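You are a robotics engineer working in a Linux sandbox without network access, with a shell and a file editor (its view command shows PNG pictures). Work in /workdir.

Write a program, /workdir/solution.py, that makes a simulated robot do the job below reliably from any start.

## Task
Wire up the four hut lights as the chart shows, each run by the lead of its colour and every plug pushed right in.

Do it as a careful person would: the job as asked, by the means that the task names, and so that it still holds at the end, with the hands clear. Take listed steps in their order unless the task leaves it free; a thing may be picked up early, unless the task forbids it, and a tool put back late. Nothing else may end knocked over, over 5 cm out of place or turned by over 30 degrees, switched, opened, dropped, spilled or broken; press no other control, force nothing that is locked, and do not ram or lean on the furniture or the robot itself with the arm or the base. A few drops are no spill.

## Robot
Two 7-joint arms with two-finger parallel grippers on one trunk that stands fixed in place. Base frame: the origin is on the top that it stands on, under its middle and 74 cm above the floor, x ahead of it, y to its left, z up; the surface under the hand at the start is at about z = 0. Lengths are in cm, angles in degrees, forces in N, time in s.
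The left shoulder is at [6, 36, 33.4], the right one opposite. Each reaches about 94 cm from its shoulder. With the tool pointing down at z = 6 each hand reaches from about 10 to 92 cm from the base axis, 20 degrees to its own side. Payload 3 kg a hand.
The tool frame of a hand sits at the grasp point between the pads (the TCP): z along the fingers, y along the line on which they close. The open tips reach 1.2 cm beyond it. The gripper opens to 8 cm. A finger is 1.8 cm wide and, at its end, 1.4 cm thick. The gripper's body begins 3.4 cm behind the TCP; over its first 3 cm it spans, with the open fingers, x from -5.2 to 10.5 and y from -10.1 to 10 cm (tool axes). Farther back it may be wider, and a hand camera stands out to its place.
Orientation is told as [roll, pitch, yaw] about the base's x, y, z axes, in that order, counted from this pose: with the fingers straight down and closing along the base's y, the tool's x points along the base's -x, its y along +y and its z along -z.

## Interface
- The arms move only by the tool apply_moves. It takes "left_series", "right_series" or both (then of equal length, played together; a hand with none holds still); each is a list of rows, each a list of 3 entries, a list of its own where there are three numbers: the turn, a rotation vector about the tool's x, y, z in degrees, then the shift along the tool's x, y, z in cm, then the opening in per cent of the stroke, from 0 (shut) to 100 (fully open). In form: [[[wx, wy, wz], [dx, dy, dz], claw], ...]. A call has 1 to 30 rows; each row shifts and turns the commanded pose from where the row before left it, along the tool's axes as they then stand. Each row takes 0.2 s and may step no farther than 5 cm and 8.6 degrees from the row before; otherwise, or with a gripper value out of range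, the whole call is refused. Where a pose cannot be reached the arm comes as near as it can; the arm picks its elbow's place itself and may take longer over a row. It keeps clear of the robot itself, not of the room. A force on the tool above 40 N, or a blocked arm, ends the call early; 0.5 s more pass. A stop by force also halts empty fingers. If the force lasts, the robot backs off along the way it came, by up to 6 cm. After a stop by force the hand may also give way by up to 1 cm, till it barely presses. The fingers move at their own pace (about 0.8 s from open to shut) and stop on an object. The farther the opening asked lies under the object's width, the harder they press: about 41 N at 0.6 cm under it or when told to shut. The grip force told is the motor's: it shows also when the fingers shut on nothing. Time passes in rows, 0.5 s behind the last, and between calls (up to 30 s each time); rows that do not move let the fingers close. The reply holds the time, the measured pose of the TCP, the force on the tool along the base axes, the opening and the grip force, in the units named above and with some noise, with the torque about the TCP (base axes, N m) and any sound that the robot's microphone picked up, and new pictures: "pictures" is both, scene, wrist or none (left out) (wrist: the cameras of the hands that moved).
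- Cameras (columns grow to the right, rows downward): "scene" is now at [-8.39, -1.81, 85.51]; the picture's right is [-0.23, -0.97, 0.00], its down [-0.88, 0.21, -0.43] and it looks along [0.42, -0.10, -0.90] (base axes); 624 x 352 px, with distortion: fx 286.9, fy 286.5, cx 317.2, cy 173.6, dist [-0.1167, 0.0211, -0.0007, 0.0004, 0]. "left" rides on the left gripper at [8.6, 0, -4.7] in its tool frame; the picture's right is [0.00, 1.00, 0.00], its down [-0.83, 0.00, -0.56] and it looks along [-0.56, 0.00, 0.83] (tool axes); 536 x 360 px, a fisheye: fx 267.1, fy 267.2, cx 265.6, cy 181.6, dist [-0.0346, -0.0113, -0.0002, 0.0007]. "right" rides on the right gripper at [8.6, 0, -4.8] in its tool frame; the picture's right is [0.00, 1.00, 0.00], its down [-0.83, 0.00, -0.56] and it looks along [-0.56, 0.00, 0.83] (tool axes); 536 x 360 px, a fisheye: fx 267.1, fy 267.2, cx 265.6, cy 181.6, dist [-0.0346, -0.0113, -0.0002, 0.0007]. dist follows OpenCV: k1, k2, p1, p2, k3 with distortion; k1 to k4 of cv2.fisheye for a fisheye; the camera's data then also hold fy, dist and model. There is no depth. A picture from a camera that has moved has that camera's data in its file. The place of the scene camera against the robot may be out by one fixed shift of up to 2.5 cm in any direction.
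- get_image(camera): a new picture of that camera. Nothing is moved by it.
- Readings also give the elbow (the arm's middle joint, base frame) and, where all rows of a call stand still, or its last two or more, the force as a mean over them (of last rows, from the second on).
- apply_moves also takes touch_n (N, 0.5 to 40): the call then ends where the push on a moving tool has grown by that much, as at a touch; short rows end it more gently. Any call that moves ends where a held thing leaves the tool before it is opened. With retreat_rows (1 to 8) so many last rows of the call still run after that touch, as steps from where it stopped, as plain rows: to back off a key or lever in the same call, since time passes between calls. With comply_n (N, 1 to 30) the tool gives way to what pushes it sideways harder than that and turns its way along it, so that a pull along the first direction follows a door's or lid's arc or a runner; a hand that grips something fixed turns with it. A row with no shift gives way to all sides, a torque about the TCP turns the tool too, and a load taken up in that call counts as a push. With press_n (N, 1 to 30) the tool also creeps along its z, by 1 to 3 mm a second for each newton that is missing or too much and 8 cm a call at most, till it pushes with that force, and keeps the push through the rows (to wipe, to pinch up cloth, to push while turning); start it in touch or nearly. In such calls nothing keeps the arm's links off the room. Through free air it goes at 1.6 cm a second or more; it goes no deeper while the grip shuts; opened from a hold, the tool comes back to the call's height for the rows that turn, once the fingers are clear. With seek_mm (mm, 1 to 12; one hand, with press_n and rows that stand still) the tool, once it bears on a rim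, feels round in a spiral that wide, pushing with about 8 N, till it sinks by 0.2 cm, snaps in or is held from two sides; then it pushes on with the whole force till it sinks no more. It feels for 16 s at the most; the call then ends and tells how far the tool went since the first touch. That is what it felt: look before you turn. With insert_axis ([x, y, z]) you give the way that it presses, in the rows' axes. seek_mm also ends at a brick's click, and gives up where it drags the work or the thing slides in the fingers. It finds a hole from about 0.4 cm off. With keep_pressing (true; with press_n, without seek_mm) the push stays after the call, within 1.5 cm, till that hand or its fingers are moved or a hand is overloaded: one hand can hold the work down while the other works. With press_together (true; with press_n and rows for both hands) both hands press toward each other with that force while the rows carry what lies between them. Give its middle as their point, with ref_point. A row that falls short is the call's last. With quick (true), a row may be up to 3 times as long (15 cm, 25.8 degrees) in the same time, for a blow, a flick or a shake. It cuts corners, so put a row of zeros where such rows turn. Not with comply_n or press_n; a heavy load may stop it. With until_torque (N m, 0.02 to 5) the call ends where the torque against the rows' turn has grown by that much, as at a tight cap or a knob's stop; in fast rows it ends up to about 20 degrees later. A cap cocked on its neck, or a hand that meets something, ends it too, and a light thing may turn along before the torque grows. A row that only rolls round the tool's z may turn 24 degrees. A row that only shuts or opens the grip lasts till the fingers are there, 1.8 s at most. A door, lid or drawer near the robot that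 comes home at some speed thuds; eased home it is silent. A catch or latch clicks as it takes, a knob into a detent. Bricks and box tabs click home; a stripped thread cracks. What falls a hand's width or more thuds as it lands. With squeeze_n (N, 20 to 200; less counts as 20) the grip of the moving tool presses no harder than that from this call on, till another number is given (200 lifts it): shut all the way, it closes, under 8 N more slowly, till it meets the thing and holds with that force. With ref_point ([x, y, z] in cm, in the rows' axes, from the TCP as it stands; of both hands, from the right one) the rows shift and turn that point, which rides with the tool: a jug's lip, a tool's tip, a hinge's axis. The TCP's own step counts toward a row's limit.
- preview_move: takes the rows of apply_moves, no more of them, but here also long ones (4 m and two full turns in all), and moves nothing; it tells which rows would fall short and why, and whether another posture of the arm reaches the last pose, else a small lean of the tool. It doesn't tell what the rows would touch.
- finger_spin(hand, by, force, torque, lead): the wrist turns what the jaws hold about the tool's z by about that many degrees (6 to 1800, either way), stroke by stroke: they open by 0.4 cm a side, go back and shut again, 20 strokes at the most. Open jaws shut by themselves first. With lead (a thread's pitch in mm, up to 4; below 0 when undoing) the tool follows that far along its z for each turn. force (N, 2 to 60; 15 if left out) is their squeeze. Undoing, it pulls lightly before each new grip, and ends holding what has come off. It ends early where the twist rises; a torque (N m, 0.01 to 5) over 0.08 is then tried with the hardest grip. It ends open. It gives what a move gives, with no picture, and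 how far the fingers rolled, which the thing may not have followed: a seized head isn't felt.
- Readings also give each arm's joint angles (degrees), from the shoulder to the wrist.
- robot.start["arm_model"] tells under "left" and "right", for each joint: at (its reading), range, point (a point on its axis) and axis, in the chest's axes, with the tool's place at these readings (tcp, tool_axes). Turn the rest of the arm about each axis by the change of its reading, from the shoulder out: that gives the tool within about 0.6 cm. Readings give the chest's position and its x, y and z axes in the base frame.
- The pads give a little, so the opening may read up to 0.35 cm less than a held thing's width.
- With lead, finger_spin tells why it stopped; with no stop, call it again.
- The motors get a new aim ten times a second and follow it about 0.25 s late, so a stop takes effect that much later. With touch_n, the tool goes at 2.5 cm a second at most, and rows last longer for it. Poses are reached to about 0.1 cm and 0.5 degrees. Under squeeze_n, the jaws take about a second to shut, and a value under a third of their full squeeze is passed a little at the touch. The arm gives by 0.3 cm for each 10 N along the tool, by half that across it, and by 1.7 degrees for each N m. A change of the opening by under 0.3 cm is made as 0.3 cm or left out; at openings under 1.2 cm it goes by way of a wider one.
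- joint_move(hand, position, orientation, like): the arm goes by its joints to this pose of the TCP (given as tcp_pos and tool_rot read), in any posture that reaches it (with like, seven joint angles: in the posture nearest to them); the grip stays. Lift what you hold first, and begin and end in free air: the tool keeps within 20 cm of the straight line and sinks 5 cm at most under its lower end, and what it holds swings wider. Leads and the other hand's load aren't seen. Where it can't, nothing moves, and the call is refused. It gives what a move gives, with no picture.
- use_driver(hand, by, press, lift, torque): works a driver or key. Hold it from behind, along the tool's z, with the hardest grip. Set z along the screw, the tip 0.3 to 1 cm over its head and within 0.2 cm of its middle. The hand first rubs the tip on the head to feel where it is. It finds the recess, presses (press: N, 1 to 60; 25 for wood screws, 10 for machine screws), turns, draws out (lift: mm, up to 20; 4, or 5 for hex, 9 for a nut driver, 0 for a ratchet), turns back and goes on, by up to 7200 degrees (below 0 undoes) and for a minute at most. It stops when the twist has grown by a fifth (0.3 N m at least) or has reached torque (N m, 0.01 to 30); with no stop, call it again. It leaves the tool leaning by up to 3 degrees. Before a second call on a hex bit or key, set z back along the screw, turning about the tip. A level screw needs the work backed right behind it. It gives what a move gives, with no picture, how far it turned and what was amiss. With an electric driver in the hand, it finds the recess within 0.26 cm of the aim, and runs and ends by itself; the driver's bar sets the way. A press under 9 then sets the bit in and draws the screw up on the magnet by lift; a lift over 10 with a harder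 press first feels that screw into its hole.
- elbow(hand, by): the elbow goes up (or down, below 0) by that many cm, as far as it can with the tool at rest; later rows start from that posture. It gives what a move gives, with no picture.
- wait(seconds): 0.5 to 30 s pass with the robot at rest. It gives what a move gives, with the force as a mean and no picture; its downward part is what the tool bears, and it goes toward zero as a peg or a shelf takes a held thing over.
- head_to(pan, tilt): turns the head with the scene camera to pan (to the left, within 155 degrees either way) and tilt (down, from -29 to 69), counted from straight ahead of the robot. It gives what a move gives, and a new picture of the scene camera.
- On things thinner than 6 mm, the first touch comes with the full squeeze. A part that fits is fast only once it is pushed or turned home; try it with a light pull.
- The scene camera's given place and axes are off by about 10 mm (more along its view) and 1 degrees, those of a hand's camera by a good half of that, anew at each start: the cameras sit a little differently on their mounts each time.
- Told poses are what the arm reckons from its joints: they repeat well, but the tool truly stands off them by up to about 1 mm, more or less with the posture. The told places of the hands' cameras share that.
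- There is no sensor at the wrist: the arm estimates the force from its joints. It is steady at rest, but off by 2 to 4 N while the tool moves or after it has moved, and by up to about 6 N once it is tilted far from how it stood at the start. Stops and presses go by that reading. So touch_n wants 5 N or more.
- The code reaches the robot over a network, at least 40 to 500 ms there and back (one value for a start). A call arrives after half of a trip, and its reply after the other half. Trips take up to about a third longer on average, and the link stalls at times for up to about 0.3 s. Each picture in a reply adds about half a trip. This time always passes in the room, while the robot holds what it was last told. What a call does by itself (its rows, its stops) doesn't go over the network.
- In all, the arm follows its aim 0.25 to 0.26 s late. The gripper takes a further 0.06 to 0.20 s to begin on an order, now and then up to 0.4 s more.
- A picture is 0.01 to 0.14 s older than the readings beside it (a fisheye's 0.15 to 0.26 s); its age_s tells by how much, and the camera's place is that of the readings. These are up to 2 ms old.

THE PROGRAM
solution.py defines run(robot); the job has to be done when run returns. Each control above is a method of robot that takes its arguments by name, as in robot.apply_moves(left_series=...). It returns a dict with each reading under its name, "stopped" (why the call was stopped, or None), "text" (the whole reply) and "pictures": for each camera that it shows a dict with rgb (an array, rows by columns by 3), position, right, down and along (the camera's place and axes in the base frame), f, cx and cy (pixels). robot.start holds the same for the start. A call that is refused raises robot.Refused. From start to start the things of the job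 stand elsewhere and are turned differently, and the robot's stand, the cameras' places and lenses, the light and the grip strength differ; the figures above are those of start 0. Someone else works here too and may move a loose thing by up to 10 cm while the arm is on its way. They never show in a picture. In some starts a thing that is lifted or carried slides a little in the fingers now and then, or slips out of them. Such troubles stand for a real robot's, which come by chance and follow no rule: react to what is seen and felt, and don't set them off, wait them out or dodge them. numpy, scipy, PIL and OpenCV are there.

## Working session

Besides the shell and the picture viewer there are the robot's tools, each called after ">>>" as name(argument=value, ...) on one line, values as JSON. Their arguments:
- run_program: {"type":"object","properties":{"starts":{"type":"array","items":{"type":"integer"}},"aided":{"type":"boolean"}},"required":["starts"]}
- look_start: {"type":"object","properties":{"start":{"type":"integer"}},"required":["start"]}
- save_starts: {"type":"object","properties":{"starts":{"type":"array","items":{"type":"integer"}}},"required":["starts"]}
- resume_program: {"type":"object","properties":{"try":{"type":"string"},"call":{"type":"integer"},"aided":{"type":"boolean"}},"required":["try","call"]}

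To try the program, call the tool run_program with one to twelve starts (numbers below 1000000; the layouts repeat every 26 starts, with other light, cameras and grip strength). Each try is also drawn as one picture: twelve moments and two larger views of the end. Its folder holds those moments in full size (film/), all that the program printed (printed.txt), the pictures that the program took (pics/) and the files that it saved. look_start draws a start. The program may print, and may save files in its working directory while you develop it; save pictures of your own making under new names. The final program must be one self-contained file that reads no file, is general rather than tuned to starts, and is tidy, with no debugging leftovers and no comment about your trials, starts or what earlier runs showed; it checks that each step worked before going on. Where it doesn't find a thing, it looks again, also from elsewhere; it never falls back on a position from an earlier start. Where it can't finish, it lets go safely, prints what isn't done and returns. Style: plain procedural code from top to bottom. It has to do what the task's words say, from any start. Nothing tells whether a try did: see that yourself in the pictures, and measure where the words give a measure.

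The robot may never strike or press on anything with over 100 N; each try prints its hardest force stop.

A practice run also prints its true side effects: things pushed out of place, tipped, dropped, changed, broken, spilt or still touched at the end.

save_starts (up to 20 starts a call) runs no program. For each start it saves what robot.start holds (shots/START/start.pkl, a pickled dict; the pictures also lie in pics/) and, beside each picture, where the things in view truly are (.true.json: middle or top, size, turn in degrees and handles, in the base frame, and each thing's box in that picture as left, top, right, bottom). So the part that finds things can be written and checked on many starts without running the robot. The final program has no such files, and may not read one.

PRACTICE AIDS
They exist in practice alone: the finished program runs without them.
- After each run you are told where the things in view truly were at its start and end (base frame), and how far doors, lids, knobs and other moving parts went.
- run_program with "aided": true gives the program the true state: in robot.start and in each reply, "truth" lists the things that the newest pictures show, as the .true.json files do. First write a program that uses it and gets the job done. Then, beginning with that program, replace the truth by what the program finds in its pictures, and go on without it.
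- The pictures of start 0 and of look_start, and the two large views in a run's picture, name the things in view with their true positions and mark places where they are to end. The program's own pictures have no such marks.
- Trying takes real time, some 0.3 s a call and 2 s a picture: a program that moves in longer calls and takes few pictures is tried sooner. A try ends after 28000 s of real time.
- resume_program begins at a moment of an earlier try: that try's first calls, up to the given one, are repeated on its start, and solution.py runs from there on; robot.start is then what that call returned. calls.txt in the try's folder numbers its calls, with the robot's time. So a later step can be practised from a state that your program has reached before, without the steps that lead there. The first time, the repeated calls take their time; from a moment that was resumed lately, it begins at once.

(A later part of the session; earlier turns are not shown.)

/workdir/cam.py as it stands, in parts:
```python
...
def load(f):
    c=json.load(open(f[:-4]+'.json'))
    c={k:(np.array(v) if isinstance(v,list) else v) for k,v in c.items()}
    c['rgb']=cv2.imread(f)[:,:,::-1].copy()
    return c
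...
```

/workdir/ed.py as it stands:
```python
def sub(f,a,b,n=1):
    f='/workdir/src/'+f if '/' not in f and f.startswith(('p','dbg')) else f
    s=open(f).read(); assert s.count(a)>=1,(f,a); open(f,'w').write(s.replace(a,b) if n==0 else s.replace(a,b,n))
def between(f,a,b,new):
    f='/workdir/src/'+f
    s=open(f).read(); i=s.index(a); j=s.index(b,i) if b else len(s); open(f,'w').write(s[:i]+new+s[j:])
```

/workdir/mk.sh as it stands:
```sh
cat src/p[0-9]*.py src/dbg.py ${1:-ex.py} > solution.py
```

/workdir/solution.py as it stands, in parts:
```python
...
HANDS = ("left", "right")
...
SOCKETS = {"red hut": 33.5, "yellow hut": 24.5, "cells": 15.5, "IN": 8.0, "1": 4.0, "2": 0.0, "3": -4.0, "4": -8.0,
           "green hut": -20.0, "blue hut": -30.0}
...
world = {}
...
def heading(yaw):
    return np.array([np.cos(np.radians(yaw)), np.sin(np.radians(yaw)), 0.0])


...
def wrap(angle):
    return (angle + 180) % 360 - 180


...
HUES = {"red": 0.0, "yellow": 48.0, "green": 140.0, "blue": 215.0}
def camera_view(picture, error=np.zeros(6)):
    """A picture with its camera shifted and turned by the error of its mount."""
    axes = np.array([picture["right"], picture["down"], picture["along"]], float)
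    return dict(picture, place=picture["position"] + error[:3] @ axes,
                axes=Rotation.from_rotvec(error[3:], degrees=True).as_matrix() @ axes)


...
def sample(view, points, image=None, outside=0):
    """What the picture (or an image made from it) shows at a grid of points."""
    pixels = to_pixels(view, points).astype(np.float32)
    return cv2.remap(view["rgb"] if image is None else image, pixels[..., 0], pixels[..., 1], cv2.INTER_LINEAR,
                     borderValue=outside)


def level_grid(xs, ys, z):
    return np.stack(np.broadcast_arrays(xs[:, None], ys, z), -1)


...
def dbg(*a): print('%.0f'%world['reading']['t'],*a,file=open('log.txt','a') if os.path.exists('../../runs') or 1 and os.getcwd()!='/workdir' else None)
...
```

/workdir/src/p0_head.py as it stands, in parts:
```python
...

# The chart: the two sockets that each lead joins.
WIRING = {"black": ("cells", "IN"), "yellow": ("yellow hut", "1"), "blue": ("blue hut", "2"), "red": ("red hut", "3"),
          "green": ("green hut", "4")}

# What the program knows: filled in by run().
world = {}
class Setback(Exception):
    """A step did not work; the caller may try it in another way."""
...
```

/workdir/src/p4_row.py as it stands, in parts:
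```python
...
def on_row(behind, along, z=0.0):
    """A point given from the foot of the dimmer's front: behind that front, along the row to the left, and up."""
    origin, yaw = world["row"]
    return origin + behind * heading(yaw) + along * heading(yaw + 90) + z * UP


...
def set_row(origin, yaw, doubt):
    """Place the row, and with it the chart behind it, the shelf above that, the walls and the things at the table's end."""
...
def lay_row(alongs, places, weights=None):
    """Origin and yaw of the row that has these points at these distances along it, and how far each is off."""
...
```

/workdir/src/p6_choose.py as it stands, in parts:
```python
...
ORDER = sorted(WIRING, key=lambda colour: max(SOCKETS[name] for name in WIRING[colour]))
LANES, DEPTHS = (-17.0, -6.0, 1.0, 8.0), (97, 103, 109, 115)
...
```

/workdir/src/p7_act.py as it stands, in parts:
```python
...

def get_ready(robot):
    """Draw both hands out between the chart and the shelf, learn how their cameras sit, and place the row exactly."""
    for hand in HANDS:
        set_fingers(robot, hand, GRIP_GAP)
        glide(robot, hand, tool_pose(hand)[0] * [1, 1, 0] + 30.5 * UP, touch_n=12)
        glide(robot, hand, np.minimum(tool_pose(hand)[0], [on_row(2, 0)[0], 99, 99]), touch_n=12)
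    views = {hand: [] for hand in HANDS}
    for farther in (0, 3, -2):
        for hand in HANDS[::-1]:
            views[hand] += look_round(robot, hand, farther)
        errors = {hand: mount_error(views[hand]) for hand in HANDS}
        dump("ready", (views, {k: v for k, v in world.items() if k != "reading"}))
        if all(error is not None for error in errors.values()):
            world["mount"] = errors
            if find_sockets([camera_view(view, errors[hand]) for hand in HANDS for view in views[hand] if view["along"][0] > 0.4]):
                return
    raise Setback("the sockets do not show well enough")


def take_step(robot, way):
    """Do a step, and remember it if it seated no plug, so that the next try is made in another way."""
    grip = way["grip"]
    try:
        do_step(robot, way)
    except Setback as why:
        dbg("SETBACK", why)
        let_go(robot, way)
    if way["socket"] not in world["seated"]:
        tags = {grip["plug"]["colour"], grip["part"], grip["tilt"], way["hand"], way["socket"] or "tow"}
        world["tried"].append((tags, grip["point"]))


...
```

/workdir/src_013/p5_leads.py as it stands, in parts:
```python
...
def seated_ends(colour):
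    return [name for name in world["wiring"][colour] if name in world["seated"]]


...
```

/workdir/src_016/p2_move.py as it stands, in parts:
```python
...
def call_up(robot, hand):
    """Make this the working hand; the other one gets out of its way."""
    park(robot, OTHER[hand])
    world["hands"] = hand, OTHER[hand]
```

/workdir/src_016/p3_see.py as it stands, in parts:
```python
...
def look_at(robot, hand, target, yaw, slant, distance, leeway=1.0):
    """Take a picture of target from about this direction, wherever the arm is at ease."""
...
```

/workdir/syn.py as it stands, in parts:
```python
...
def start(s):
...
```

View /workdir/v/a.png

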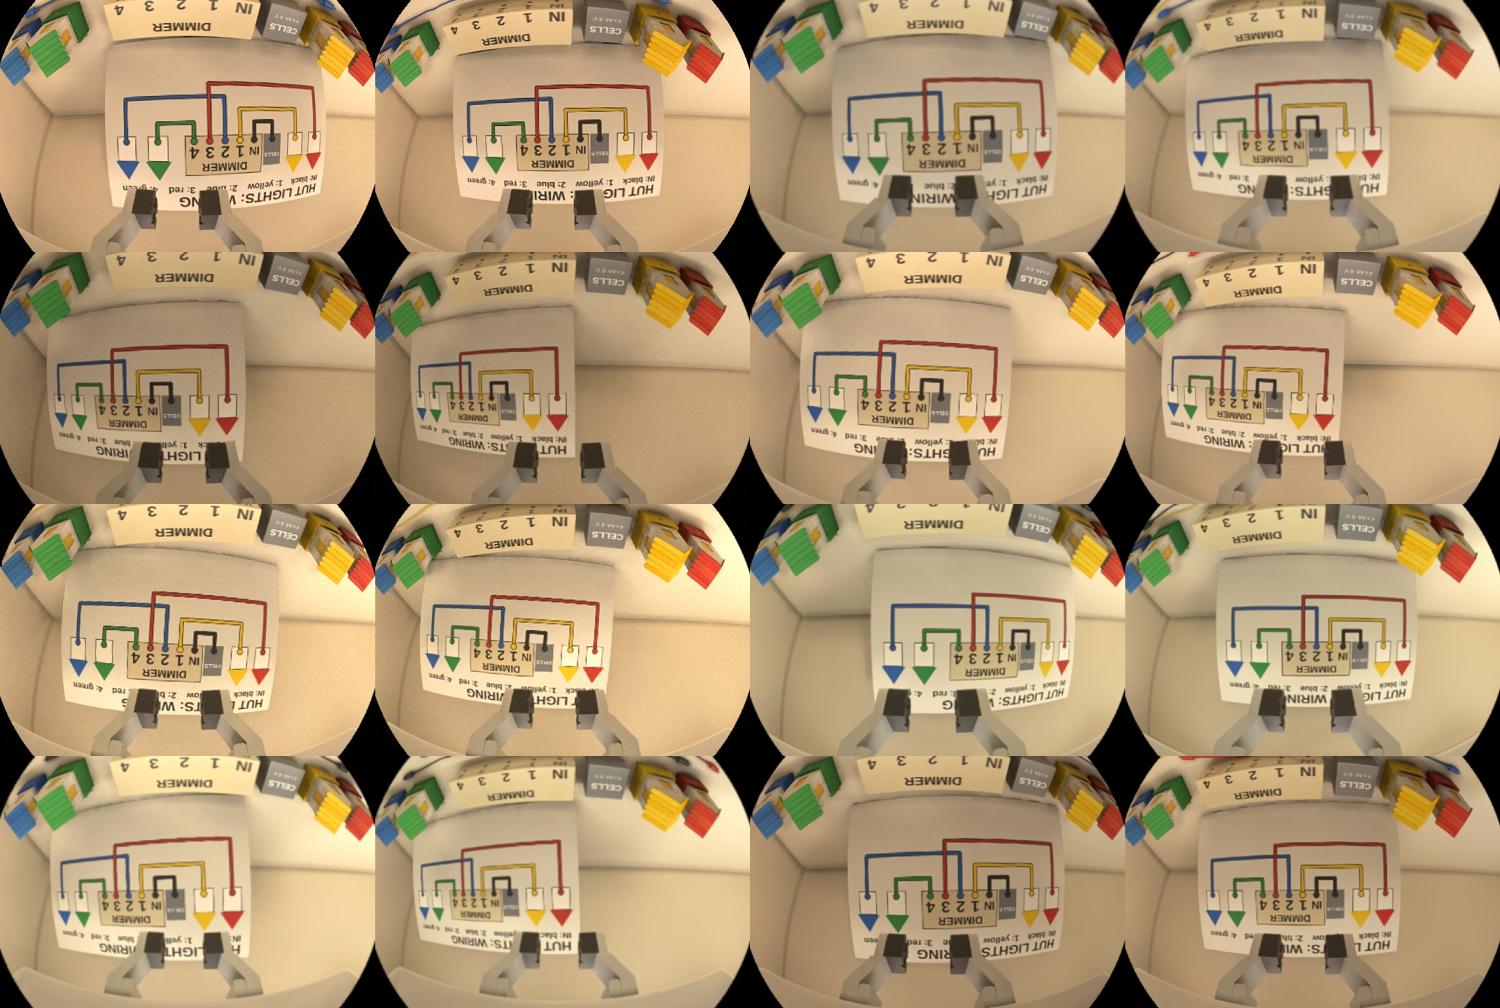

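```bash
cd /workdir; grep -n "WIRING\|ORDER" src/*.py *.py | grep -v "^solution" | cut -c1-170; python - <<'E'
from ed import *
between('p4_row.py','def spot_row(view):','def lay_row','''def coloured_parts(image, white):
    """For each hut's colour, where an image shows it."""
    hue, strength, bright = cv2.split(cv2.cvtColor(np.float32(image / white), cv2.COLOR_RGB2HSV))
    return {colour: (abs(wrap(hue - wanted)) < 25) & (strength > 0.4) & (bright > 0.1) for colour, wanted in HUES.items()}


def thickest(part):
    share = cv2.GaussianBlur(np.float32(part), (0, 0), 6)
    return np.unravel_index(share.argmax(), share.shape)


def spot_row(view):
    """Place the row roughly, by the huts' roofs in a picture of the scene camera; tells whether all four showed."""
    grid = level_grid(np.arange(15, 70, 0.4), np.arange(-75, 55, 0.4), 9.0)
    top = sample(view, grid)
    roofs = [grid[thickest(part)] for part in coloured_parts(top, np.median(top[top.any(-1)], axis=0)).values()]
    origin, yaw, misses = lay_row([SOCKETS[f"{colour} hut"] for colour in HUES], np.array(roofs))
    if misses.max() < 2.5:
        set_row(origin - 3.3 * heading(yaw), yaw, 2.0)
    return misses.max() < 2.5


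''')
open('src/p4_row.py','a').write('''

def read_chart(view):
    """The two sockets that each lead joins on the chart, from right to left; None if the view doesn't show it plainly.

    Each coloured line runs from below its hut's roof up to the dimmer, where sockets 1 to 4 stand evenly in a row."""
    heights, alongs = np.meshgrid(np.arange(25, 4, -0.12), np.arange(36, -36, -0.15), indexing="ij")
    sheet = sample(view, on_row(11.3 + 0.73 * heights[..., None], alongs[..., None], heights[..., None]))
    ends = {}
    for colour, part in coloured_parts(sheet, cv2.medianBlur(sheet, 61) + 1.0).items():
        roof = thickest(part)
        part &= (heights < heights[roof] - 2) & (abs(alongs - alongs[roof]) > 2.5)
        labels, count = ndimage.label(cv2.dilate(np.uint8(part), np.ones((11, 11))))
        if not count:
            return None
        line = part & (labels == np.bincount(labels[part]).argmax())
        top = line & (heights > heights[line].max() - 1)
        ends[colour] = alongs[top].mean(), heights[top].mean()
    colours = sorted(ends, key=ends.get, reverse=True)
    steps = np.diff([ends[colour] for colour in colours], axis=0)
    dbg("chart", colours, steps.round(1).tolist())
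    if abs(steps - steps.mean(0)).max() > 0.7 or abs(steps.mean(0) - [-2.7, 0]).max() > 0.8:
        return None
    wiring = {"black": ("cells", "IN"), **{colour: (f"{colour} hut", str(k + 1)) for k, colour in enumerate(colours)}}
    return dict(sorted(wiring.items(), key=lambda lead: max(SOCKETS[name] for name in lead[1])))
''')
E
sh mk.sh; cat > ch.py <<'E'
import pickle,glob,cv2,numpy as np
import solution as S
from solution import *
world['reading']={'t':0}
ims=[]
for f in sorted(glob.glob('runs/*/d*_chart.pkl')):
    views,row=pickle.load(open(f,'rb'))
    set_row(*row,0.0)
    for v in views:
        print(f,read_chart(v))
        heights, alongs = np.meshgrid(np.arange(25, 4, -0.12), np.arange(36, -36, -0.15), indexing="ij")
        sheet = sample(v, on_row(11.3 + 0.73 * heights[..., None], alongs[..., None], heights[..., None]))
        m=np.full(sheet.shape,255,np.uint8)
        for c,p in zip([(0,0,230),(0,190,240),(0,170,0),(230,80,0)],coloured_parts(sheet, cv2.medianBlur(sheet, 61) + 1.0).values()): m[p]=c
        ims.append(np.hstack([sheet[...,::-1],m]))
cv2.imwrite('v/a.png',cv2.resize(np.vstack([np.hstack(ims[k:k+2]) for k in range(0,16,2)]),None,fx=.8,fy=.8,interpolation=cv2.INTER_AREA))
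E
python ch.py | cut -c1-200
```

```text
src/p0_head.py:31:WIRING = {"black": ("cells", "IN"), "yellow": ("yellow hut", "1"), "blue": ("blue hut", "2"), "red": ("red hut", "3"),
src/p5_leads.py:194:    return [name for name in WIRING[colour] if name in world["seated"]]
src/p6_choose.py:17:ORDER = sorted(WIRING, key=lambda colour: max(SOCKETS[name] for name in WIRING[colour]))
src/p6_choose.py:22:    return [name for name in WIRING[colour] if name not in world["seated"]]
src/p6_choose.py:110:    colour, alongs = plug["colour"], [SOCKETS[end] for end in WIRING[plug["colour"]]]
src/p6_choose.py:279:    lanes = ORDER[1:2] + sorted(ORDER[2:], key=depth)
src/p6_choose.py:280:    return {colour: on_row(LANES[lanes.index(colour)], along) for colour, along in zip(ORDER[1:], DEPTHS)}
src/p6_choose.py:292:    begun = [colour for colour in ORDER if len(seated_ends(colour)) == 1]
src/p6_choose.py:293:    loose = [colour for colour in ORDER if not seated_ends(colour)]
src/p6_choose.py:301:        wait = min(place, 1) * (6.0 if loose[0] in ORDER[:2] else 2.0)
src/p7_act.py:182:    for colour in WIRING:
sd.py:12:        c=[c for c in WIRING if name in WIRING[c]][0]
sd2.py:15:        for c in WIRING:
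syn.py:22:    for c in WIRING:
0 chart ['yellow', 'blue', 'red', 'green'] [[-2.4, -1.5], [-2.8, 0.1], [-2.8, -0.0]]
runs/018_start107/d001_chart.pkl None
0 chart ['yellow', 'blue', 'red', 'green'] [[-3.1, -1.4], [-2.8, 0.1], [-2.7, 0.0]]
runs/018_start107/d001_chart.pkl None
0 chart ['yellow', 'blue', 'red', 'green'] [[-2.8, 0.1], [-2.8, 0.0], [-2.8, -0.0]]
runs/018_start113/d001_chart.pkl {'green': ('green hut', '4'), 'blue': ('blue hut', '2'), 'black': ('cells', 'IN'), 'yellow': ('yellow hut', '1'), 'red': ('red hut', '3')}
0 chart ['yellow', 'blue', 'red', 'green'] [[-2.8, 0.0], [-2.8, 0.1], [-2.7, 0.1]]
runs/018_start113/d001_chart.pkl {'green': ('green hut', '4'), 'blue': ('blue hut', '2'), 'black': ('cells', 'IN'), 'yellow': ('yellow hut', '1'), 'red': ('red hut', '3')}
0 chart ['yellow', 'blue', 'red', 'green'] [[-2.8, -0.6], [-2.6, 0.1], [-2.5, -0.0]]
runs/018_start114/d001_chart.pkl {'green': ('green hut', '4'), 'blue': ('blue hut', '2'), 'black': ('cells', 'IN'), 'yellow': ('yellow hut', '1'), 'red': ('red hut', '3')}
0 chart ['yellow', 'blue', 'red', 'green'] [[-2.3, -0.4], [-2.5, 0.1], [-3.9, -2.3]]
runs/018_start114/d001_chart.pkl None
0 chart ['yellow', 'blue', 'red', 'green'] [[-2.7, -0.1], [-2.7, -0.1], [-2.7, -0.1]]
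runs/018_start122/d001_chart.pkl {'green': ('green hut', '4'), 'blue': ('blue hut', '2'), 'black': ('cells', 'IN'), 'yellow': ('yellow hut', '1'), 'red': ('red hut', '3')}
0 chart ['yellow', 'blue', 'red', 'green'] [[-2.7, -0.1], [-2.8, -0.1], [-2.8, -0.0]]
runs/018_start122/d001_chart.pkl {'green': ('green hut', '4'), 'blue': ('blue hut', '2'), 'black': ('cells', 'IN'), 'yellow': ('yellow hut', '1'), 'red': ('red hut', '3')}
0 chart ['yellow', 'blue', 'red', 'green'] [[-4.1, -1.9], [-2.8, -0.1], [-2.7, -0.2]]
runs/018_start123/d001_chart.pkl None
0 chart ['yellow', 'blue', 'red', 'green'] [[-5.1, -1.8], [-2.8, -0.0], [-2.8, -0.2]]
runs/018_start123/d001_chart.pkl None
0 chart ['yellow', 'blue', 'red', 'green'] [[-2.6, -0.0], [-2.6, -0.0], [-2.6, -0.1]]
runs/018_start126/d001_chart.pkl {'green': ('green hut', '4'), 'blue': ('blue hut', '2'), 'black': ('cells', 'IN'), 'yellow': ('yellow hut', '1'), 'red': ('red hut', '3')}
0 chart ['yellow', 'blue', 'red', 'green'] [[-2.6, -0.0], [-2.6, -0.1], [-2.6, -0.1]]
runs/018_start126/d001_chart.pkl {'green': ('green hut', '4'), 'blue': ('blue hut', '2'), 'black': ('cells', 'IN'), 'yellow': ('yellow hut', '1'), 'red': ('red hut', '3')}
0 chart ['yellow', 'blue', 'red', 'green'] [[-2.6, 0.0], [-2.6, 0.1], [-3.5, -2.4]]
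runs/018_start128/d001_chart.pkl None
0 chart ['yellow', 'blue', 'red', 'green'] [[-2.6, 0.0], [-2.6, 0.1], [-2.5, 0.1]]
runs/018_start128/d001_chart.pkl {'green': ('green hut', '4'), 'blue': ('blue hut', '2'), 'black': ('cells', 'IN'), 'yellow': ('yellow hut', '1'), 'red': ('red hut', '3')}
0 chart ['yellow', 'blue', 'red', 'green'] [[-2.7, -0.0], [-2.7, 0.0], [-2.7, -0.1]]
runs/018_start129/d001_chart.pkl {'green': ('green hut', '4'), 'blue': ('blue hut', '2'), 'black': ('cells', 'IN'), 'yellow': ('yellow hut', '1'), 'red': ('red hut', '3')}
0 chart ['yellow', 'blue', 'red', 'green'] [[-2.7, -0.1], [-2.7, 0.1], [-2.7, -0.1]]
runs/018_start129/d001_chart.pkl {'green': ('green hut', '4'), 'blue': ('blue hut', '2'), 'black': ('cells', 'IN'), 'yellow': ('yellow hut', '1'), 'red': ('red hut', '3')}
```

View /workdir/v/a.png

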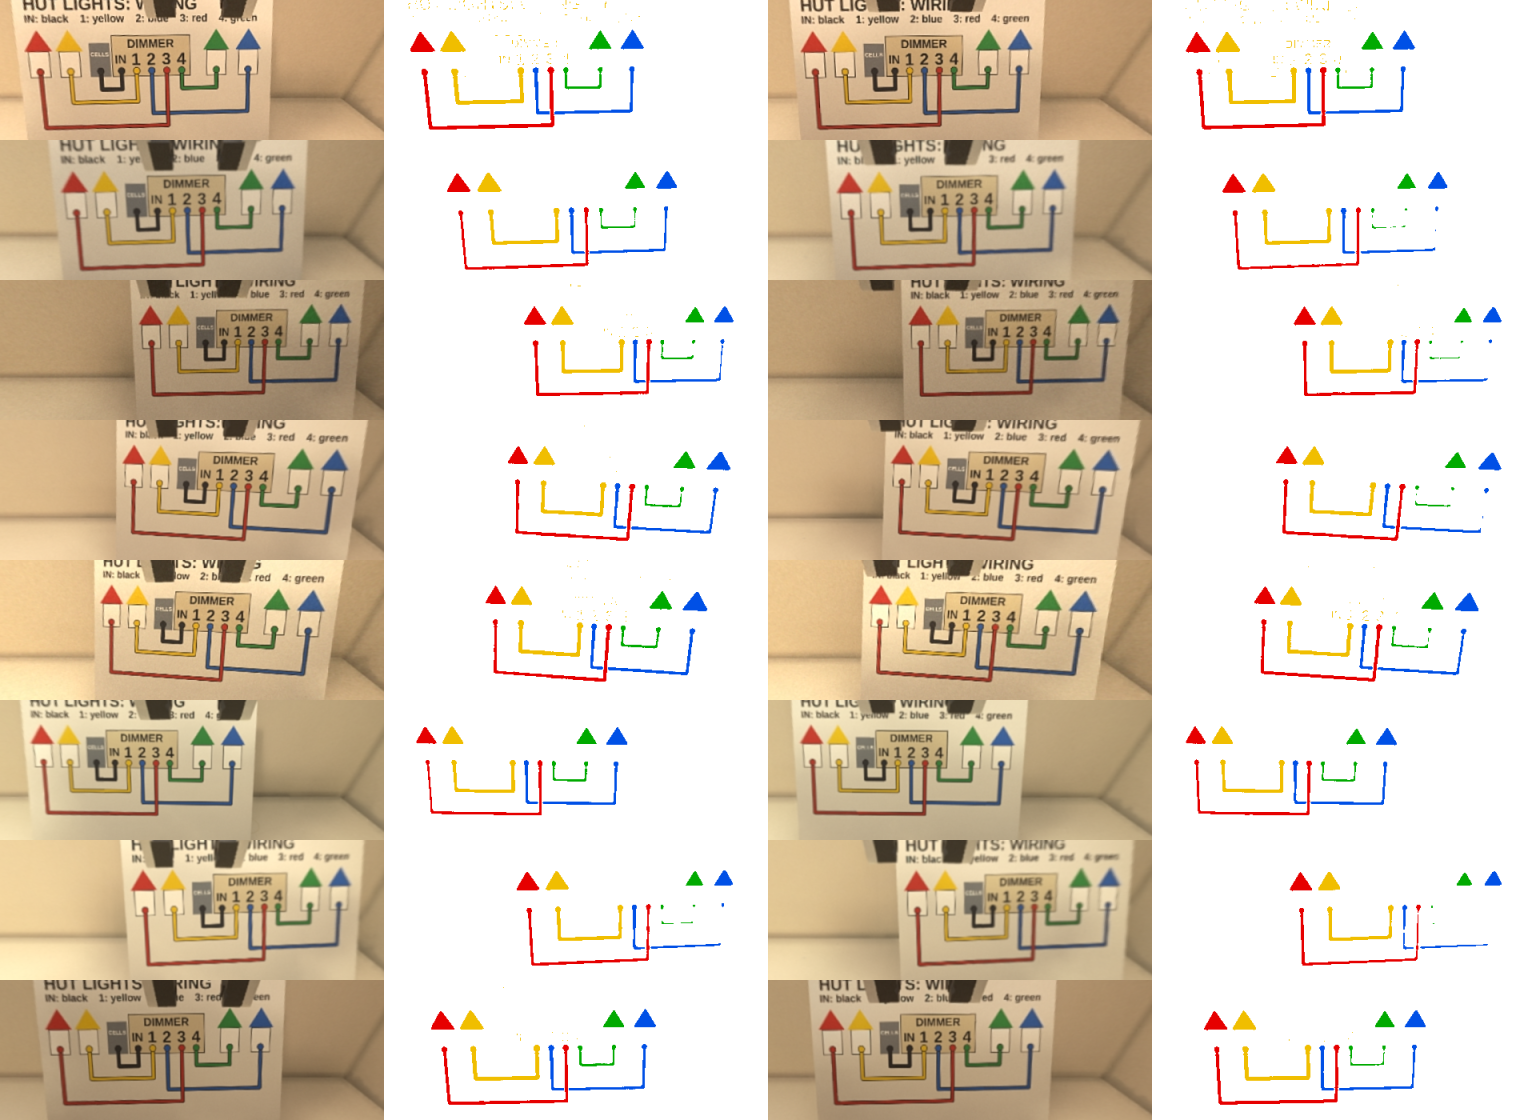

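```bash
cd /workdir; python - <<'E'
from ed import *
between('p4_row.py','def coloured_parts(image, white):','def spot_row','''def colour_strengths(image, white):
    """For each hut's colour, how strongly each pixel of an image shows it."""
    hue, strength, bright = cv2.split(cv2.cvtColor(np.float32(image / white), cv2.COLOR_RGB2HSV))
    return {colour: strength * (abs(wrap(hue - wanted)) < 25) * (bright > 0.1) for colour, wanted in HUES.items()}


def thickest(strength):
    """The pixel in the middle of the largest spot of a colour."""
    share = cv2.GaussianBlur(np.float32(strength > 0.4), (0, 0), 6)
    return np.unravel_index(share.argmax(), share.shape)


''')
sub('p4_row.py','[grid[thickest(part)] for part in coloured_parts(top,','[grid[thickest(part)] for part in colour_strengths(top,')
between('p4_row.py','def read_chart(view):',None,'''def read_chart(view):
    """The two sockets that each lead joins on the chart, from right to left; None if the view doesn't show it plainly.

    Between the drawn yellow and green huts, the four coloured lines rise side by side to sockets 1 to 4."""
    heights, alongs = np.meshgrid(np.arange(25, 4, -0.12), np.arange(36, -36, -0.15), indexing="ij")
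    sheet = sample(view, on_row(11.3 + 0.73 * heights[..., None], alongs[..., None], heights[..., None]))
    strengths = colour_strengths(sheet, cv2.medianBlur(sheet, 61) + 1.0)
    shares = np.linspace(0.15, 0.85, 141)
    left, right = (np.array(thickest(strengths[colour])) for colour in ("yellow", "green"))
    band = (left + shares[:, None] * (right - left) + np.arange(34, 47)[:, None, None] * [1, 0]).T
    profiles = {colour: ndimage.map_coordinates(strengths[colour], band, order=1).mean(1) for colour in HUES}
    colours = sorted(HUES, key=lambda colour: profiles[colour].argmax())
    steps = np.diff([shares[profiles[colour].argmax()] for colour in colours])
    dbg("chart", colours, steps.round(3).tolist(), [round(float(p.max()), 2) for p in profiles.values()], [round(float(p[abs(np.arange(141) - p.argmax()) > 14].max()), 2) for p in profiles.values()])
    if min(profile.max() for profile in profiles.values()) < 0.15 or abs(steps - 0.1).max() > 0.035:
        return None
    wiring = {"black": ("cells", "IN"), **{colour: (f"{colour} hut", str(k + 1)) for k, colour in enumerate(colours)}}
    return dict(sorted(wiring.items(), key=lambda lead: max(SOCKETS[name] for name in lead[1])))
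''')
E
sh mk.sh; cat > ch.py <<'E'
import pickle,glob,cv2,numpy as np
from solution import *
world['reading']={'t':0}
for f in sorted(glob.glob('runs/*/d*_chart.pkl')):
    views,row=pickle.load(open(f,'rb'))
    set_row(*row,0.0)
    for v in views: print(f[5:],bool(read_chart(v)))
# all other views: must never give a wrong reading
import solution as S
S.dbg=lambda *a:None
good={'green': ('green hut', '4'), 'blue': ('blue hut', '2'), 'black': ('cells', 'IN'), 'yellow': ('yellow hut', '1'), 'red': ('red hut', '3')}
for f in sorted(glob.glob('runs/01[678]*/d*_ready.pkl')):
    views,w=pickle.load(open(f,'rb'))
    set_row(*w['row'],0.0)
    print(f,[''.join('.' if r is None else '+' if r==good else 'X' for r in map(read_chart,views[h])) for h in HANDS])
out=''
for f in sorted(glob.glob('shots/*/start.pkl')):
    d=pickle.load(open(f,'rb'));v=camera_view(d['pictures']['scene'])
    assert spot_row(v),f
    r=read_chart(v); out+='.' if r is None else '+' if r==good else 'X'
print(out)
E
python ch.py | cut -c1-200
```

```text
0 chart ['yellow', 'blue', 'red', 'green'] [0.095, 0.095, 0.105] [0.62, 0.67, 0.49, 0.7] [0.02, 0.12, 0.01, 0.19]
018_start107/d001_chart.pkl True
0 chart ['yellow', 'blue', 'red', 'green'] [0.105, 0.1, 0.1] [0.59, 0.66, 0.48, 0.7] [0.02, 0.12, 0.0, 0.18]
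018_start107/d001_chart.pkl True
0 chart ['yellow', 'blue', 'red', 'green'] [0.1, 0.1, 0.105] [0.58, 0.63, 0.46, 0.68] [0.01, 0.05, 0.0, 0.17]
018_start113/d001_chart.pkl True
0 chart ['yellow', 'blue', 'red', 'green'] [0.105, 0.1, 0.1] [0.55, 0.6, 0.41, 0.65] [0.01, 0.03, 0.0, 0.17]
018_start113/d001_chart.pkl True
0 chart ['yellow', 'blue', 'red', 'green'] [0.095, 0.1, 0.105] [0.59, 0.67, 0.43, 0.65] [0.03, 0.03, 0.01, 0.15]
018_start114/d001_chart.pkl True
0 chart ['yellow', 'blue', 'red', 'green'] [0.105, 0.1, 0.1] [0.55, 0.55, 0.31, 0.59] [0.03, 0.04, 0.0, 0.14]
018_start114/d001_chart.pkl True
0 chart ['yellow', 'blue', 'red', 'green'] [0.095, 0.105, 0.105] [0.58, 0.63, 0.46, 0.67] [0.01, 0.06, 0.01, 0.16]
018_start122/d001_chart.pkl True
0 chart ['yellow', 'blue', 'red', 'green'] [0.105, 0.105, 0.105] [0.54, 0.63, 0.39, 0.61] [0.01, 0.06, 0.0, 0.14]
018_start122/d001_chart.pkl True
0 chart ['yellow', 'blue', 'red', 'green'] [0.105, 0.1, 0.105] [0.58, 0.64, 0.47, 0.68] [0.01, 0.08, 0.0, 0.16]
018_start123/d001_chart.pkl True
0 chart ['yellow', 'blue', 'red', 'green'] [0.095, 0.095, 0.115] [0.62, 0.65, 0.43, 0.66] [0.03, 0.05, 0.0, 0.13]
018_start123/d001_chart.pkl True
0 chart ['yellow', 'blue', 'red', 'green'] [0.1, 0.105, 0.1] [0.58, 0.59, 0.47, 0.66] [0.01, 0.04, 0.0, 0.13]
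018_start126/d001_chart.pkl True
0 chart ['yellow', 'blue', 'red', 'green'] [0.1, 0.105, 0.1] [0.56, 0.6, 0.48, 0.66] [0.0, 0.04, 0.0, 0.14]
018_start126/d001_chart.pkl True
0 chart ['yellow', 'blue', 'red', 'green'] [0.1, 0.1, 0.1] [0.51, 0.58, 0.35, 0.62] [0.0, 0.03, 0.0, 0.16]
018_start128/d001_chart.pkl True
0 chart ['yellow', 'blue', 'red', 'green'] [0.1, 0.1, 0.105] [0.4, 0.51, 0.26, 0.49] [0.01, 0.02, 0.0, 0.14]
018_start128/d001_chart.pkl True
0 chart ['yellow', 'blue', 'red', 'green'] [0.1, 0.1, 0.105] [0.6, 0.66, 0.49, 0.69] [0.02, 0.13, 0.01, 0.17]
018_start129/d001_chart.pkl True
0 chart ['yellow', 'blue', 'red', 'green'] [0.105, 0.095, 0.105] [0.58, 0.66, 0.48, 0.67] [0.04, 0.05, 0.0, 0.16]
018_start129/d001_chart.pkl True
runs/018_start107/d000_ready.pkl ['.......', '.......']
runs/018_start113/d000_ready.pkl ['.......', '.......']
runs/018_start114/d000_ready.pkl ['.......', '.......']
runs/018_start122/d000_ready.pkl ['.......', '..+....']
runs/018_start123/d000_ready.pkl ['.......', '.......']
runs/018_start126/d000_ready.pkl ['.......', '.......']
runs/018_start128/d000_ready.pkl ['.......', '.......']
runs/018_start129/d000_ready.pkl ['.......', '.......']
..............................
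```

```bash
cd /workdir; python - <<'E'
from ed import *
sub('p0_head.py','''# The chart: the two sockets that each lead joins.
WIRING = {"black": ("cells", "IN"), "yellow": ("yellow hut", "1"), "blue": ("blue hut", "2"), "red": ("red hut", "3"),
          "green": ("green hut", "4")}

''','')
sub('p5_leads.py','WIRING[colour]','world["wiring"][colour]')
sub('p6_choose.py','''ORDER = sorted(WIRING, key=lambda colour: max(SOCKETS[name] for name in WIRING[colour]))
''','')
sub('p6_choose.py','WIRING[colour]','world["wiring"][colour]')
sub('p6_choose.py','WIRING[plug["colour"]]','world["wiring"][plug["colour"]]')
sub('p6_choose.py','''    lanes = ORDER[1:2] + sorted(ORDER[2:], key=depth)
    return {colour: on_row(LANES[lanes.index(colour)], along) for colour, along in zip(ORDER[1:], DEPTHS)}''','''    waiting = list(world["wiring"])[1:]
    lanes = waiting[:1] + sorted(waiting[1:], key=depth)
    return {colour: on_row(LANES[lanes.index(colour)], along) for colour, along in zip(waiting, DEPTHS)}''')
sub('p6_choose.py','''    begun = [colour for colour in ORDER if''','''    order = list(world["wiring"])
    begun = [colour for colour in order if''')
sub('p6_choose.py','for colour in ORDER if not','for colour in order if not')
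sub('p6_choose.py','in ORDER[:2]','in order[:2]')
sub('p7_act.py','for colour in WIRING:','for colour in world["wiring"]:')
sub('p7_act.py','def take_step(','''def find_wiring(robot):
    """Read the chart, from another place and with the other hand if it has to."""
    for hand, (along, distance) in itertools.product(HANDS, ((0, 32), (-8, 32), (8, 35))):
        try:
            call_up(robot, hand)
            world["wiring"] = read_chart(look_at(robot, hand, on_row(20, along, 13), 0, 62, distance))
        except Setback:
            continue
        if world["wiring"]:
            return
    raise Setback("the chart can't be read")


def take_step(''')
sub('p7_act.py','''        get_ready(robot)
''','''        get_ready(robot)
        find_wiring(robot)
''')
E
cat >> src/dbg.py <<'E'
WIRING={'green': ('green hut', '4'), 'blue': ('blue hut', '2'), 'black': ('cells', 'IN'), 'yellow': ('yellow hut', '1'), 'red': ('red hut', '3')}
world['wiring']=WIRING
E
sh mk.sh; grep -n "WIRING\|ORDER" src/p*.py; cp -r src src_021
```

```text
(no output)
```

>>> run_program(starts=[107,134,139,147])

```text
start 107: the program ran to its end; ended at 1576 s after 860 calls; force stops 0; side effects: none; picture: runs/022_start107/film.png
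truly, at the start (base frame, cm): black lead middle [29.5, -13.7, 0.7]; black plug middle [26.2, 12.5, 0.7], turned -174.0 degrees; black plug middle [28.4, -39.9, 0.7], turned -7.0 degrees; yellow lead middle [30.5, -18.1, 0.3]; yellow plug middle [32.2, 7.6, 0.7], turned 8.0 degrees; yellow plug middle [25.7, -43.7, 0.7], turned -178.0 degrees; blue lead middle [37.3, -14.8, 0.3]; blue plug middle [37.2, 11.8, 0.7], turned -18.0 degrees; blue plug middle [37.3, -41.4, 0.7], turned -47.0 degrees; red lead middle [25.1, 2.2, 0.3]; red plug middle [25.3, 28.9, 0.7], turned -10.0 degrees; red plug middle [25.0, -24.4, 0.7], turned -10.0 degrees; green lead middle [29.7, -10.2, 0.3]; green plug middle [28.6, 16.4, 0.7], turned 1.0 degrees; green plug middle [30.1, -36.8, 0.7], turned 179.0 degrees; wiring chart middle [59.1, -5.9, 13.3], turned -88.0 degrees
truly, at the end (base frame, cm): black lead middle [24.6, -0.7, 0.8]; black plug middle [38.1, 2.0, 2.6], turned 94.0 degrees; black plug middle [38.1, -5.5, 2.6], turned 18.0 degrees; yellow lead middle [24.8, 1.3, 0.9]; yellow plug middle [38.1, 11.0, 2.5], turned -109.0 degrees; yellow plug middle [38.1, -9.5, 2.6], turned 89.0 degrees; blue lead middle [26.2, -27.7, 1.3]; blue plug middle [38.1, -43.5, 2.5], turned -82.0 degrees; blue plug middle [38.1, -13.5, 2.6], turned -91.0 degrees; red lead middle [28.0, 1.0, 1.5]; red plug middle [38.1, 20.0, 2.7], turned -80.0 degrees; red plug middle [38.1, -17.5, 2.6], turned 129.0 degrees; green lead middle [24.4, -27.2, 0.9]; green plug middle [38.1, -21.5, 2.6], turned 91.0 degrees; green plug middle [38.1, -33.5, 2.6], turned 90.0 degrees
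All ten plugs are pushed right in.

start 134: the program ran to its end; ended at 1221 s after 709 calls; force stops 0; side effects: none; picture: runs/022_start134/film.png
truly, at the start (base frame, cm): black lead middle [27.0, -17.6, 0.3]; black plug middle [26.3, 9.0, 0.7], turned 1.0 degrees; black plug middle [27.9, -44.2, 0.7], turned -177.0 degrees; yellow lead middle [33.6, -10.2, 0.3]; yellow plug middle [33.5, 16.4, 0.7], turned 180.0 degrees; yellow plug middle [34.3, -36.8, 0.7], turned 2.0 degrees; blue lead middle [30.3, -10.9, 0.3]; blue plug middle [29.6, 15.8, 0.7], turned -22.0 degrees; blue plug middle [30.9, -37.5, 0.7], turned -27.0 degrees; red lead middle [31.5, -2.4, 0.3]; red plug middle [30.3, 24.1, 0.7], turned -175.0 degrees; red plug middle [35.1, -28.7, 0.7], turned 16.0 degrees; green lead middle [18.8, -25.3, 0.3]; green plug middle [11.9, 0.4, 0.7], turned 10.0 degrees; green plug middle [25.8, -51.0, 0.7], turned -159.0 degrees; wiring chart middle [58.6, -20.3, 13.3], turned -91.0 degrees
truly, at the end (base frame, cm): black lead middle [24.5, -0.7, 0.9]; black plug middle [38.1, 2.0, 2.6], turned 91.0 degrees; black plug middle [38.1, -5.5, 2.6], turned 96.0 degrees; yellow lead middle [24.8, 1.2, 1.0]; yellow plug middle [38.1, 11.0, 2.6], turned 90.0 degrees; yellow plug middle [38.1, -9.5, 2.6], turned -89.0 degrees; blue lead middle [26.1, -28.3, 1.1]; blue plug middle [38.1, -13.5, 2.6], turned 89.0 degrees; blue plug middle [38.1, -43.5, 2.6], turned -91.0 degrees; red lead middle [27.9, 1.1, 1.4]; red plug middle [38.1, 20.0, 2.6], turned 89.0 degrees; red plug middle [38.1, -17.5, 2.6], turned 92.0 degrees; green lead middle [24.3, -27.5, 0.8]; green plug middle [38.1, -21.5, 2.6], turned 90.0 degrees; green plug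 middle [38.1, -33.5, 2.6], turned 80.0 degrees
All ten plugs are pushed right in.

start 139: the program ran to its end; ended at 3429 s after 2105 calls; force stops 2, the hardest at 40 N; side effects: none; picture: runs/022_start139/film.png
truly, at the start (base frame, cm): black lead middle [23.7, -12.3, 0.3]; black plug middle [23.2, 14.3, 0.7], turned 0.0 degrees; black plug middle [24.3, -38.9, 0.7], turned -178.0 degrees; yellow lead middle [30.1, -19.9, 0.3]; yellow plug middle [30.1, 6.6, 0.7], turned -1.0 degrees; yellow plug middle [30.0, -46.4, 0.7], turned -179.0 degrees; blue lead middle [30.1, -2.5, 0.3]; blue plug middle [28.5, 24.0, 0.7], turned -176.0 degrees; blue plug middle [31.4, -29.1, 0.7], turned -1.0 degrees; red lead middle [19.3, 6.3, 0.3]; red plug middle [19.3, 32.9, 0.7], turned -8.0 degrees; red plug middle [19.3, -20.3, 0.7], turned -10.0 degrees; green lead middle [18.2, -17.7, 0.3]; green plug middle [17.5, 8.9, 0.7], turned -4.0 degrees; green plug middle [19.0, -44.3, 0.7], turned -172.0 degrees; wiring chart middle [54.2, -6.9, 13.3], turned -87.0 degrees
truly, at the end (base frame, cm): black lead middle [22.0, -1.7, 1.1]; black plug middle [33.1, 7.0, 2.6], turned 90.0 degrees; black plug middle [33.1, -0.5, 2.6], turned 87.0 degrees; yellow lead middle [20.1, 7.5, 0.9]; yellow plug middle [33.1, 16.0, 2.6], turned -99.0 degrees; yellow plug middle [33.1, -4.5, 2.6], turned -88.0 degrees; blue lead middle [16.5, -8.4, 0.8]; blue plug middle [13.8, -12.7, 0.7], turned 30.0 degrees; blue plug middle [32.8, -8.5, 2.5], turned -98.0 degrees; red lead middle [23.2, 5.7, 1.5]; red plug middle [33.1, 25.0, 2.6], turned -91.0 degrees; red plug middle [33.1, -12.5, 2.6], turned -90.0 degrees; green lead middle [19.3, -23.0, 0.8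]; green plug middle [33.1, -16.5, 2.6], turned 91.0 degrees; green plug middle [33.1, -28.5, 2.6], turned -85.0 degrees
Not done: no plug is in blue hut.

start 147: the program ran to its end; ended at 1518 s after 832 calls; force stops 0; side effects: none; picture: runs/022_start147/film.png
truly, at the start (base frame, cm): black lead middle [28.6, -22.7, 0.3]; black plug middle [28.5, 3.9, 0.7], turned 0.0 degrees; black plug middle [29.0, -49.4, 0.7], turned -179.0 degrees; yellow lead middle [35.0, -16.9, 0.3]; yellow plug middle [32.2, 9.4, 0.7], turned -169.0 degrees; yellow plug middle [37.1, -43.4, 0.7], turned 6.0 degrees; blue lead middle [31.2, -4.3, 0.3]; blue plug middle [33.9, 22.0, 0.7], turned 177.0 degrees; blue plug middle [30.1, -30.5, 0.7], turned 3.0 degrees; red lead middle [32.7, -0.1, 0.4]; red plug middle [28.7, 25.9, 0.7], turned 11.0 degrees; red plug middle [36.4, -26.1, 0.7], turned -180.0 degrees; green lead middle [31.2, -7.7, 0.4]; green plug middle [29.1, 18.3, 0.7], turned 171.0 degrees; green plug middle [35.1, -33.5, 0.7], turned -173.0 degrees; wiring chart middle [60.4, -7.2, 13.3], turned -87.0 degrees
truly, at the end (base frame, cm): black lead middle [24.5, -0.8, 0.8]; black plug middle [38.1, 2.0, 2.5], turned 96.0 degrees; black plug middle [38.1, -5.5, 2.6], turned -79.0 degrees; yellow lead middle [25.2, 2.2, 1.0]; yellow plug middle [38.1, 11.0, 2.5], turned 93.0 degrees; yellow plug middle [38.1, -9.5, 2.6], turned 87.0 degrees; blue lead middle [26.0, -28.3, 1.3]; blue plug middle [38.1, -13.5, 2.6], turned -92.0 degrees; blue plug middle [38.1, -43.5, 2.6], turned -90.0 degrees; red lead middle [28.0, 1.2, 1.5]; red plug middle [38.1, 20.0, 2.6], turned 13.0 degrees; red plug middle [38.1, -17.5, 2.6], turned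 -95.0 degrees; green lead middle [25.0, -25.1, 0.7]; green plug middle [38.1, -21.5, 2.5], turned 90.0 degrees; green plug middle [38.1, -33.5, 2.6], turned 89.0 degrees
All ten plugs are pushed right in.
```

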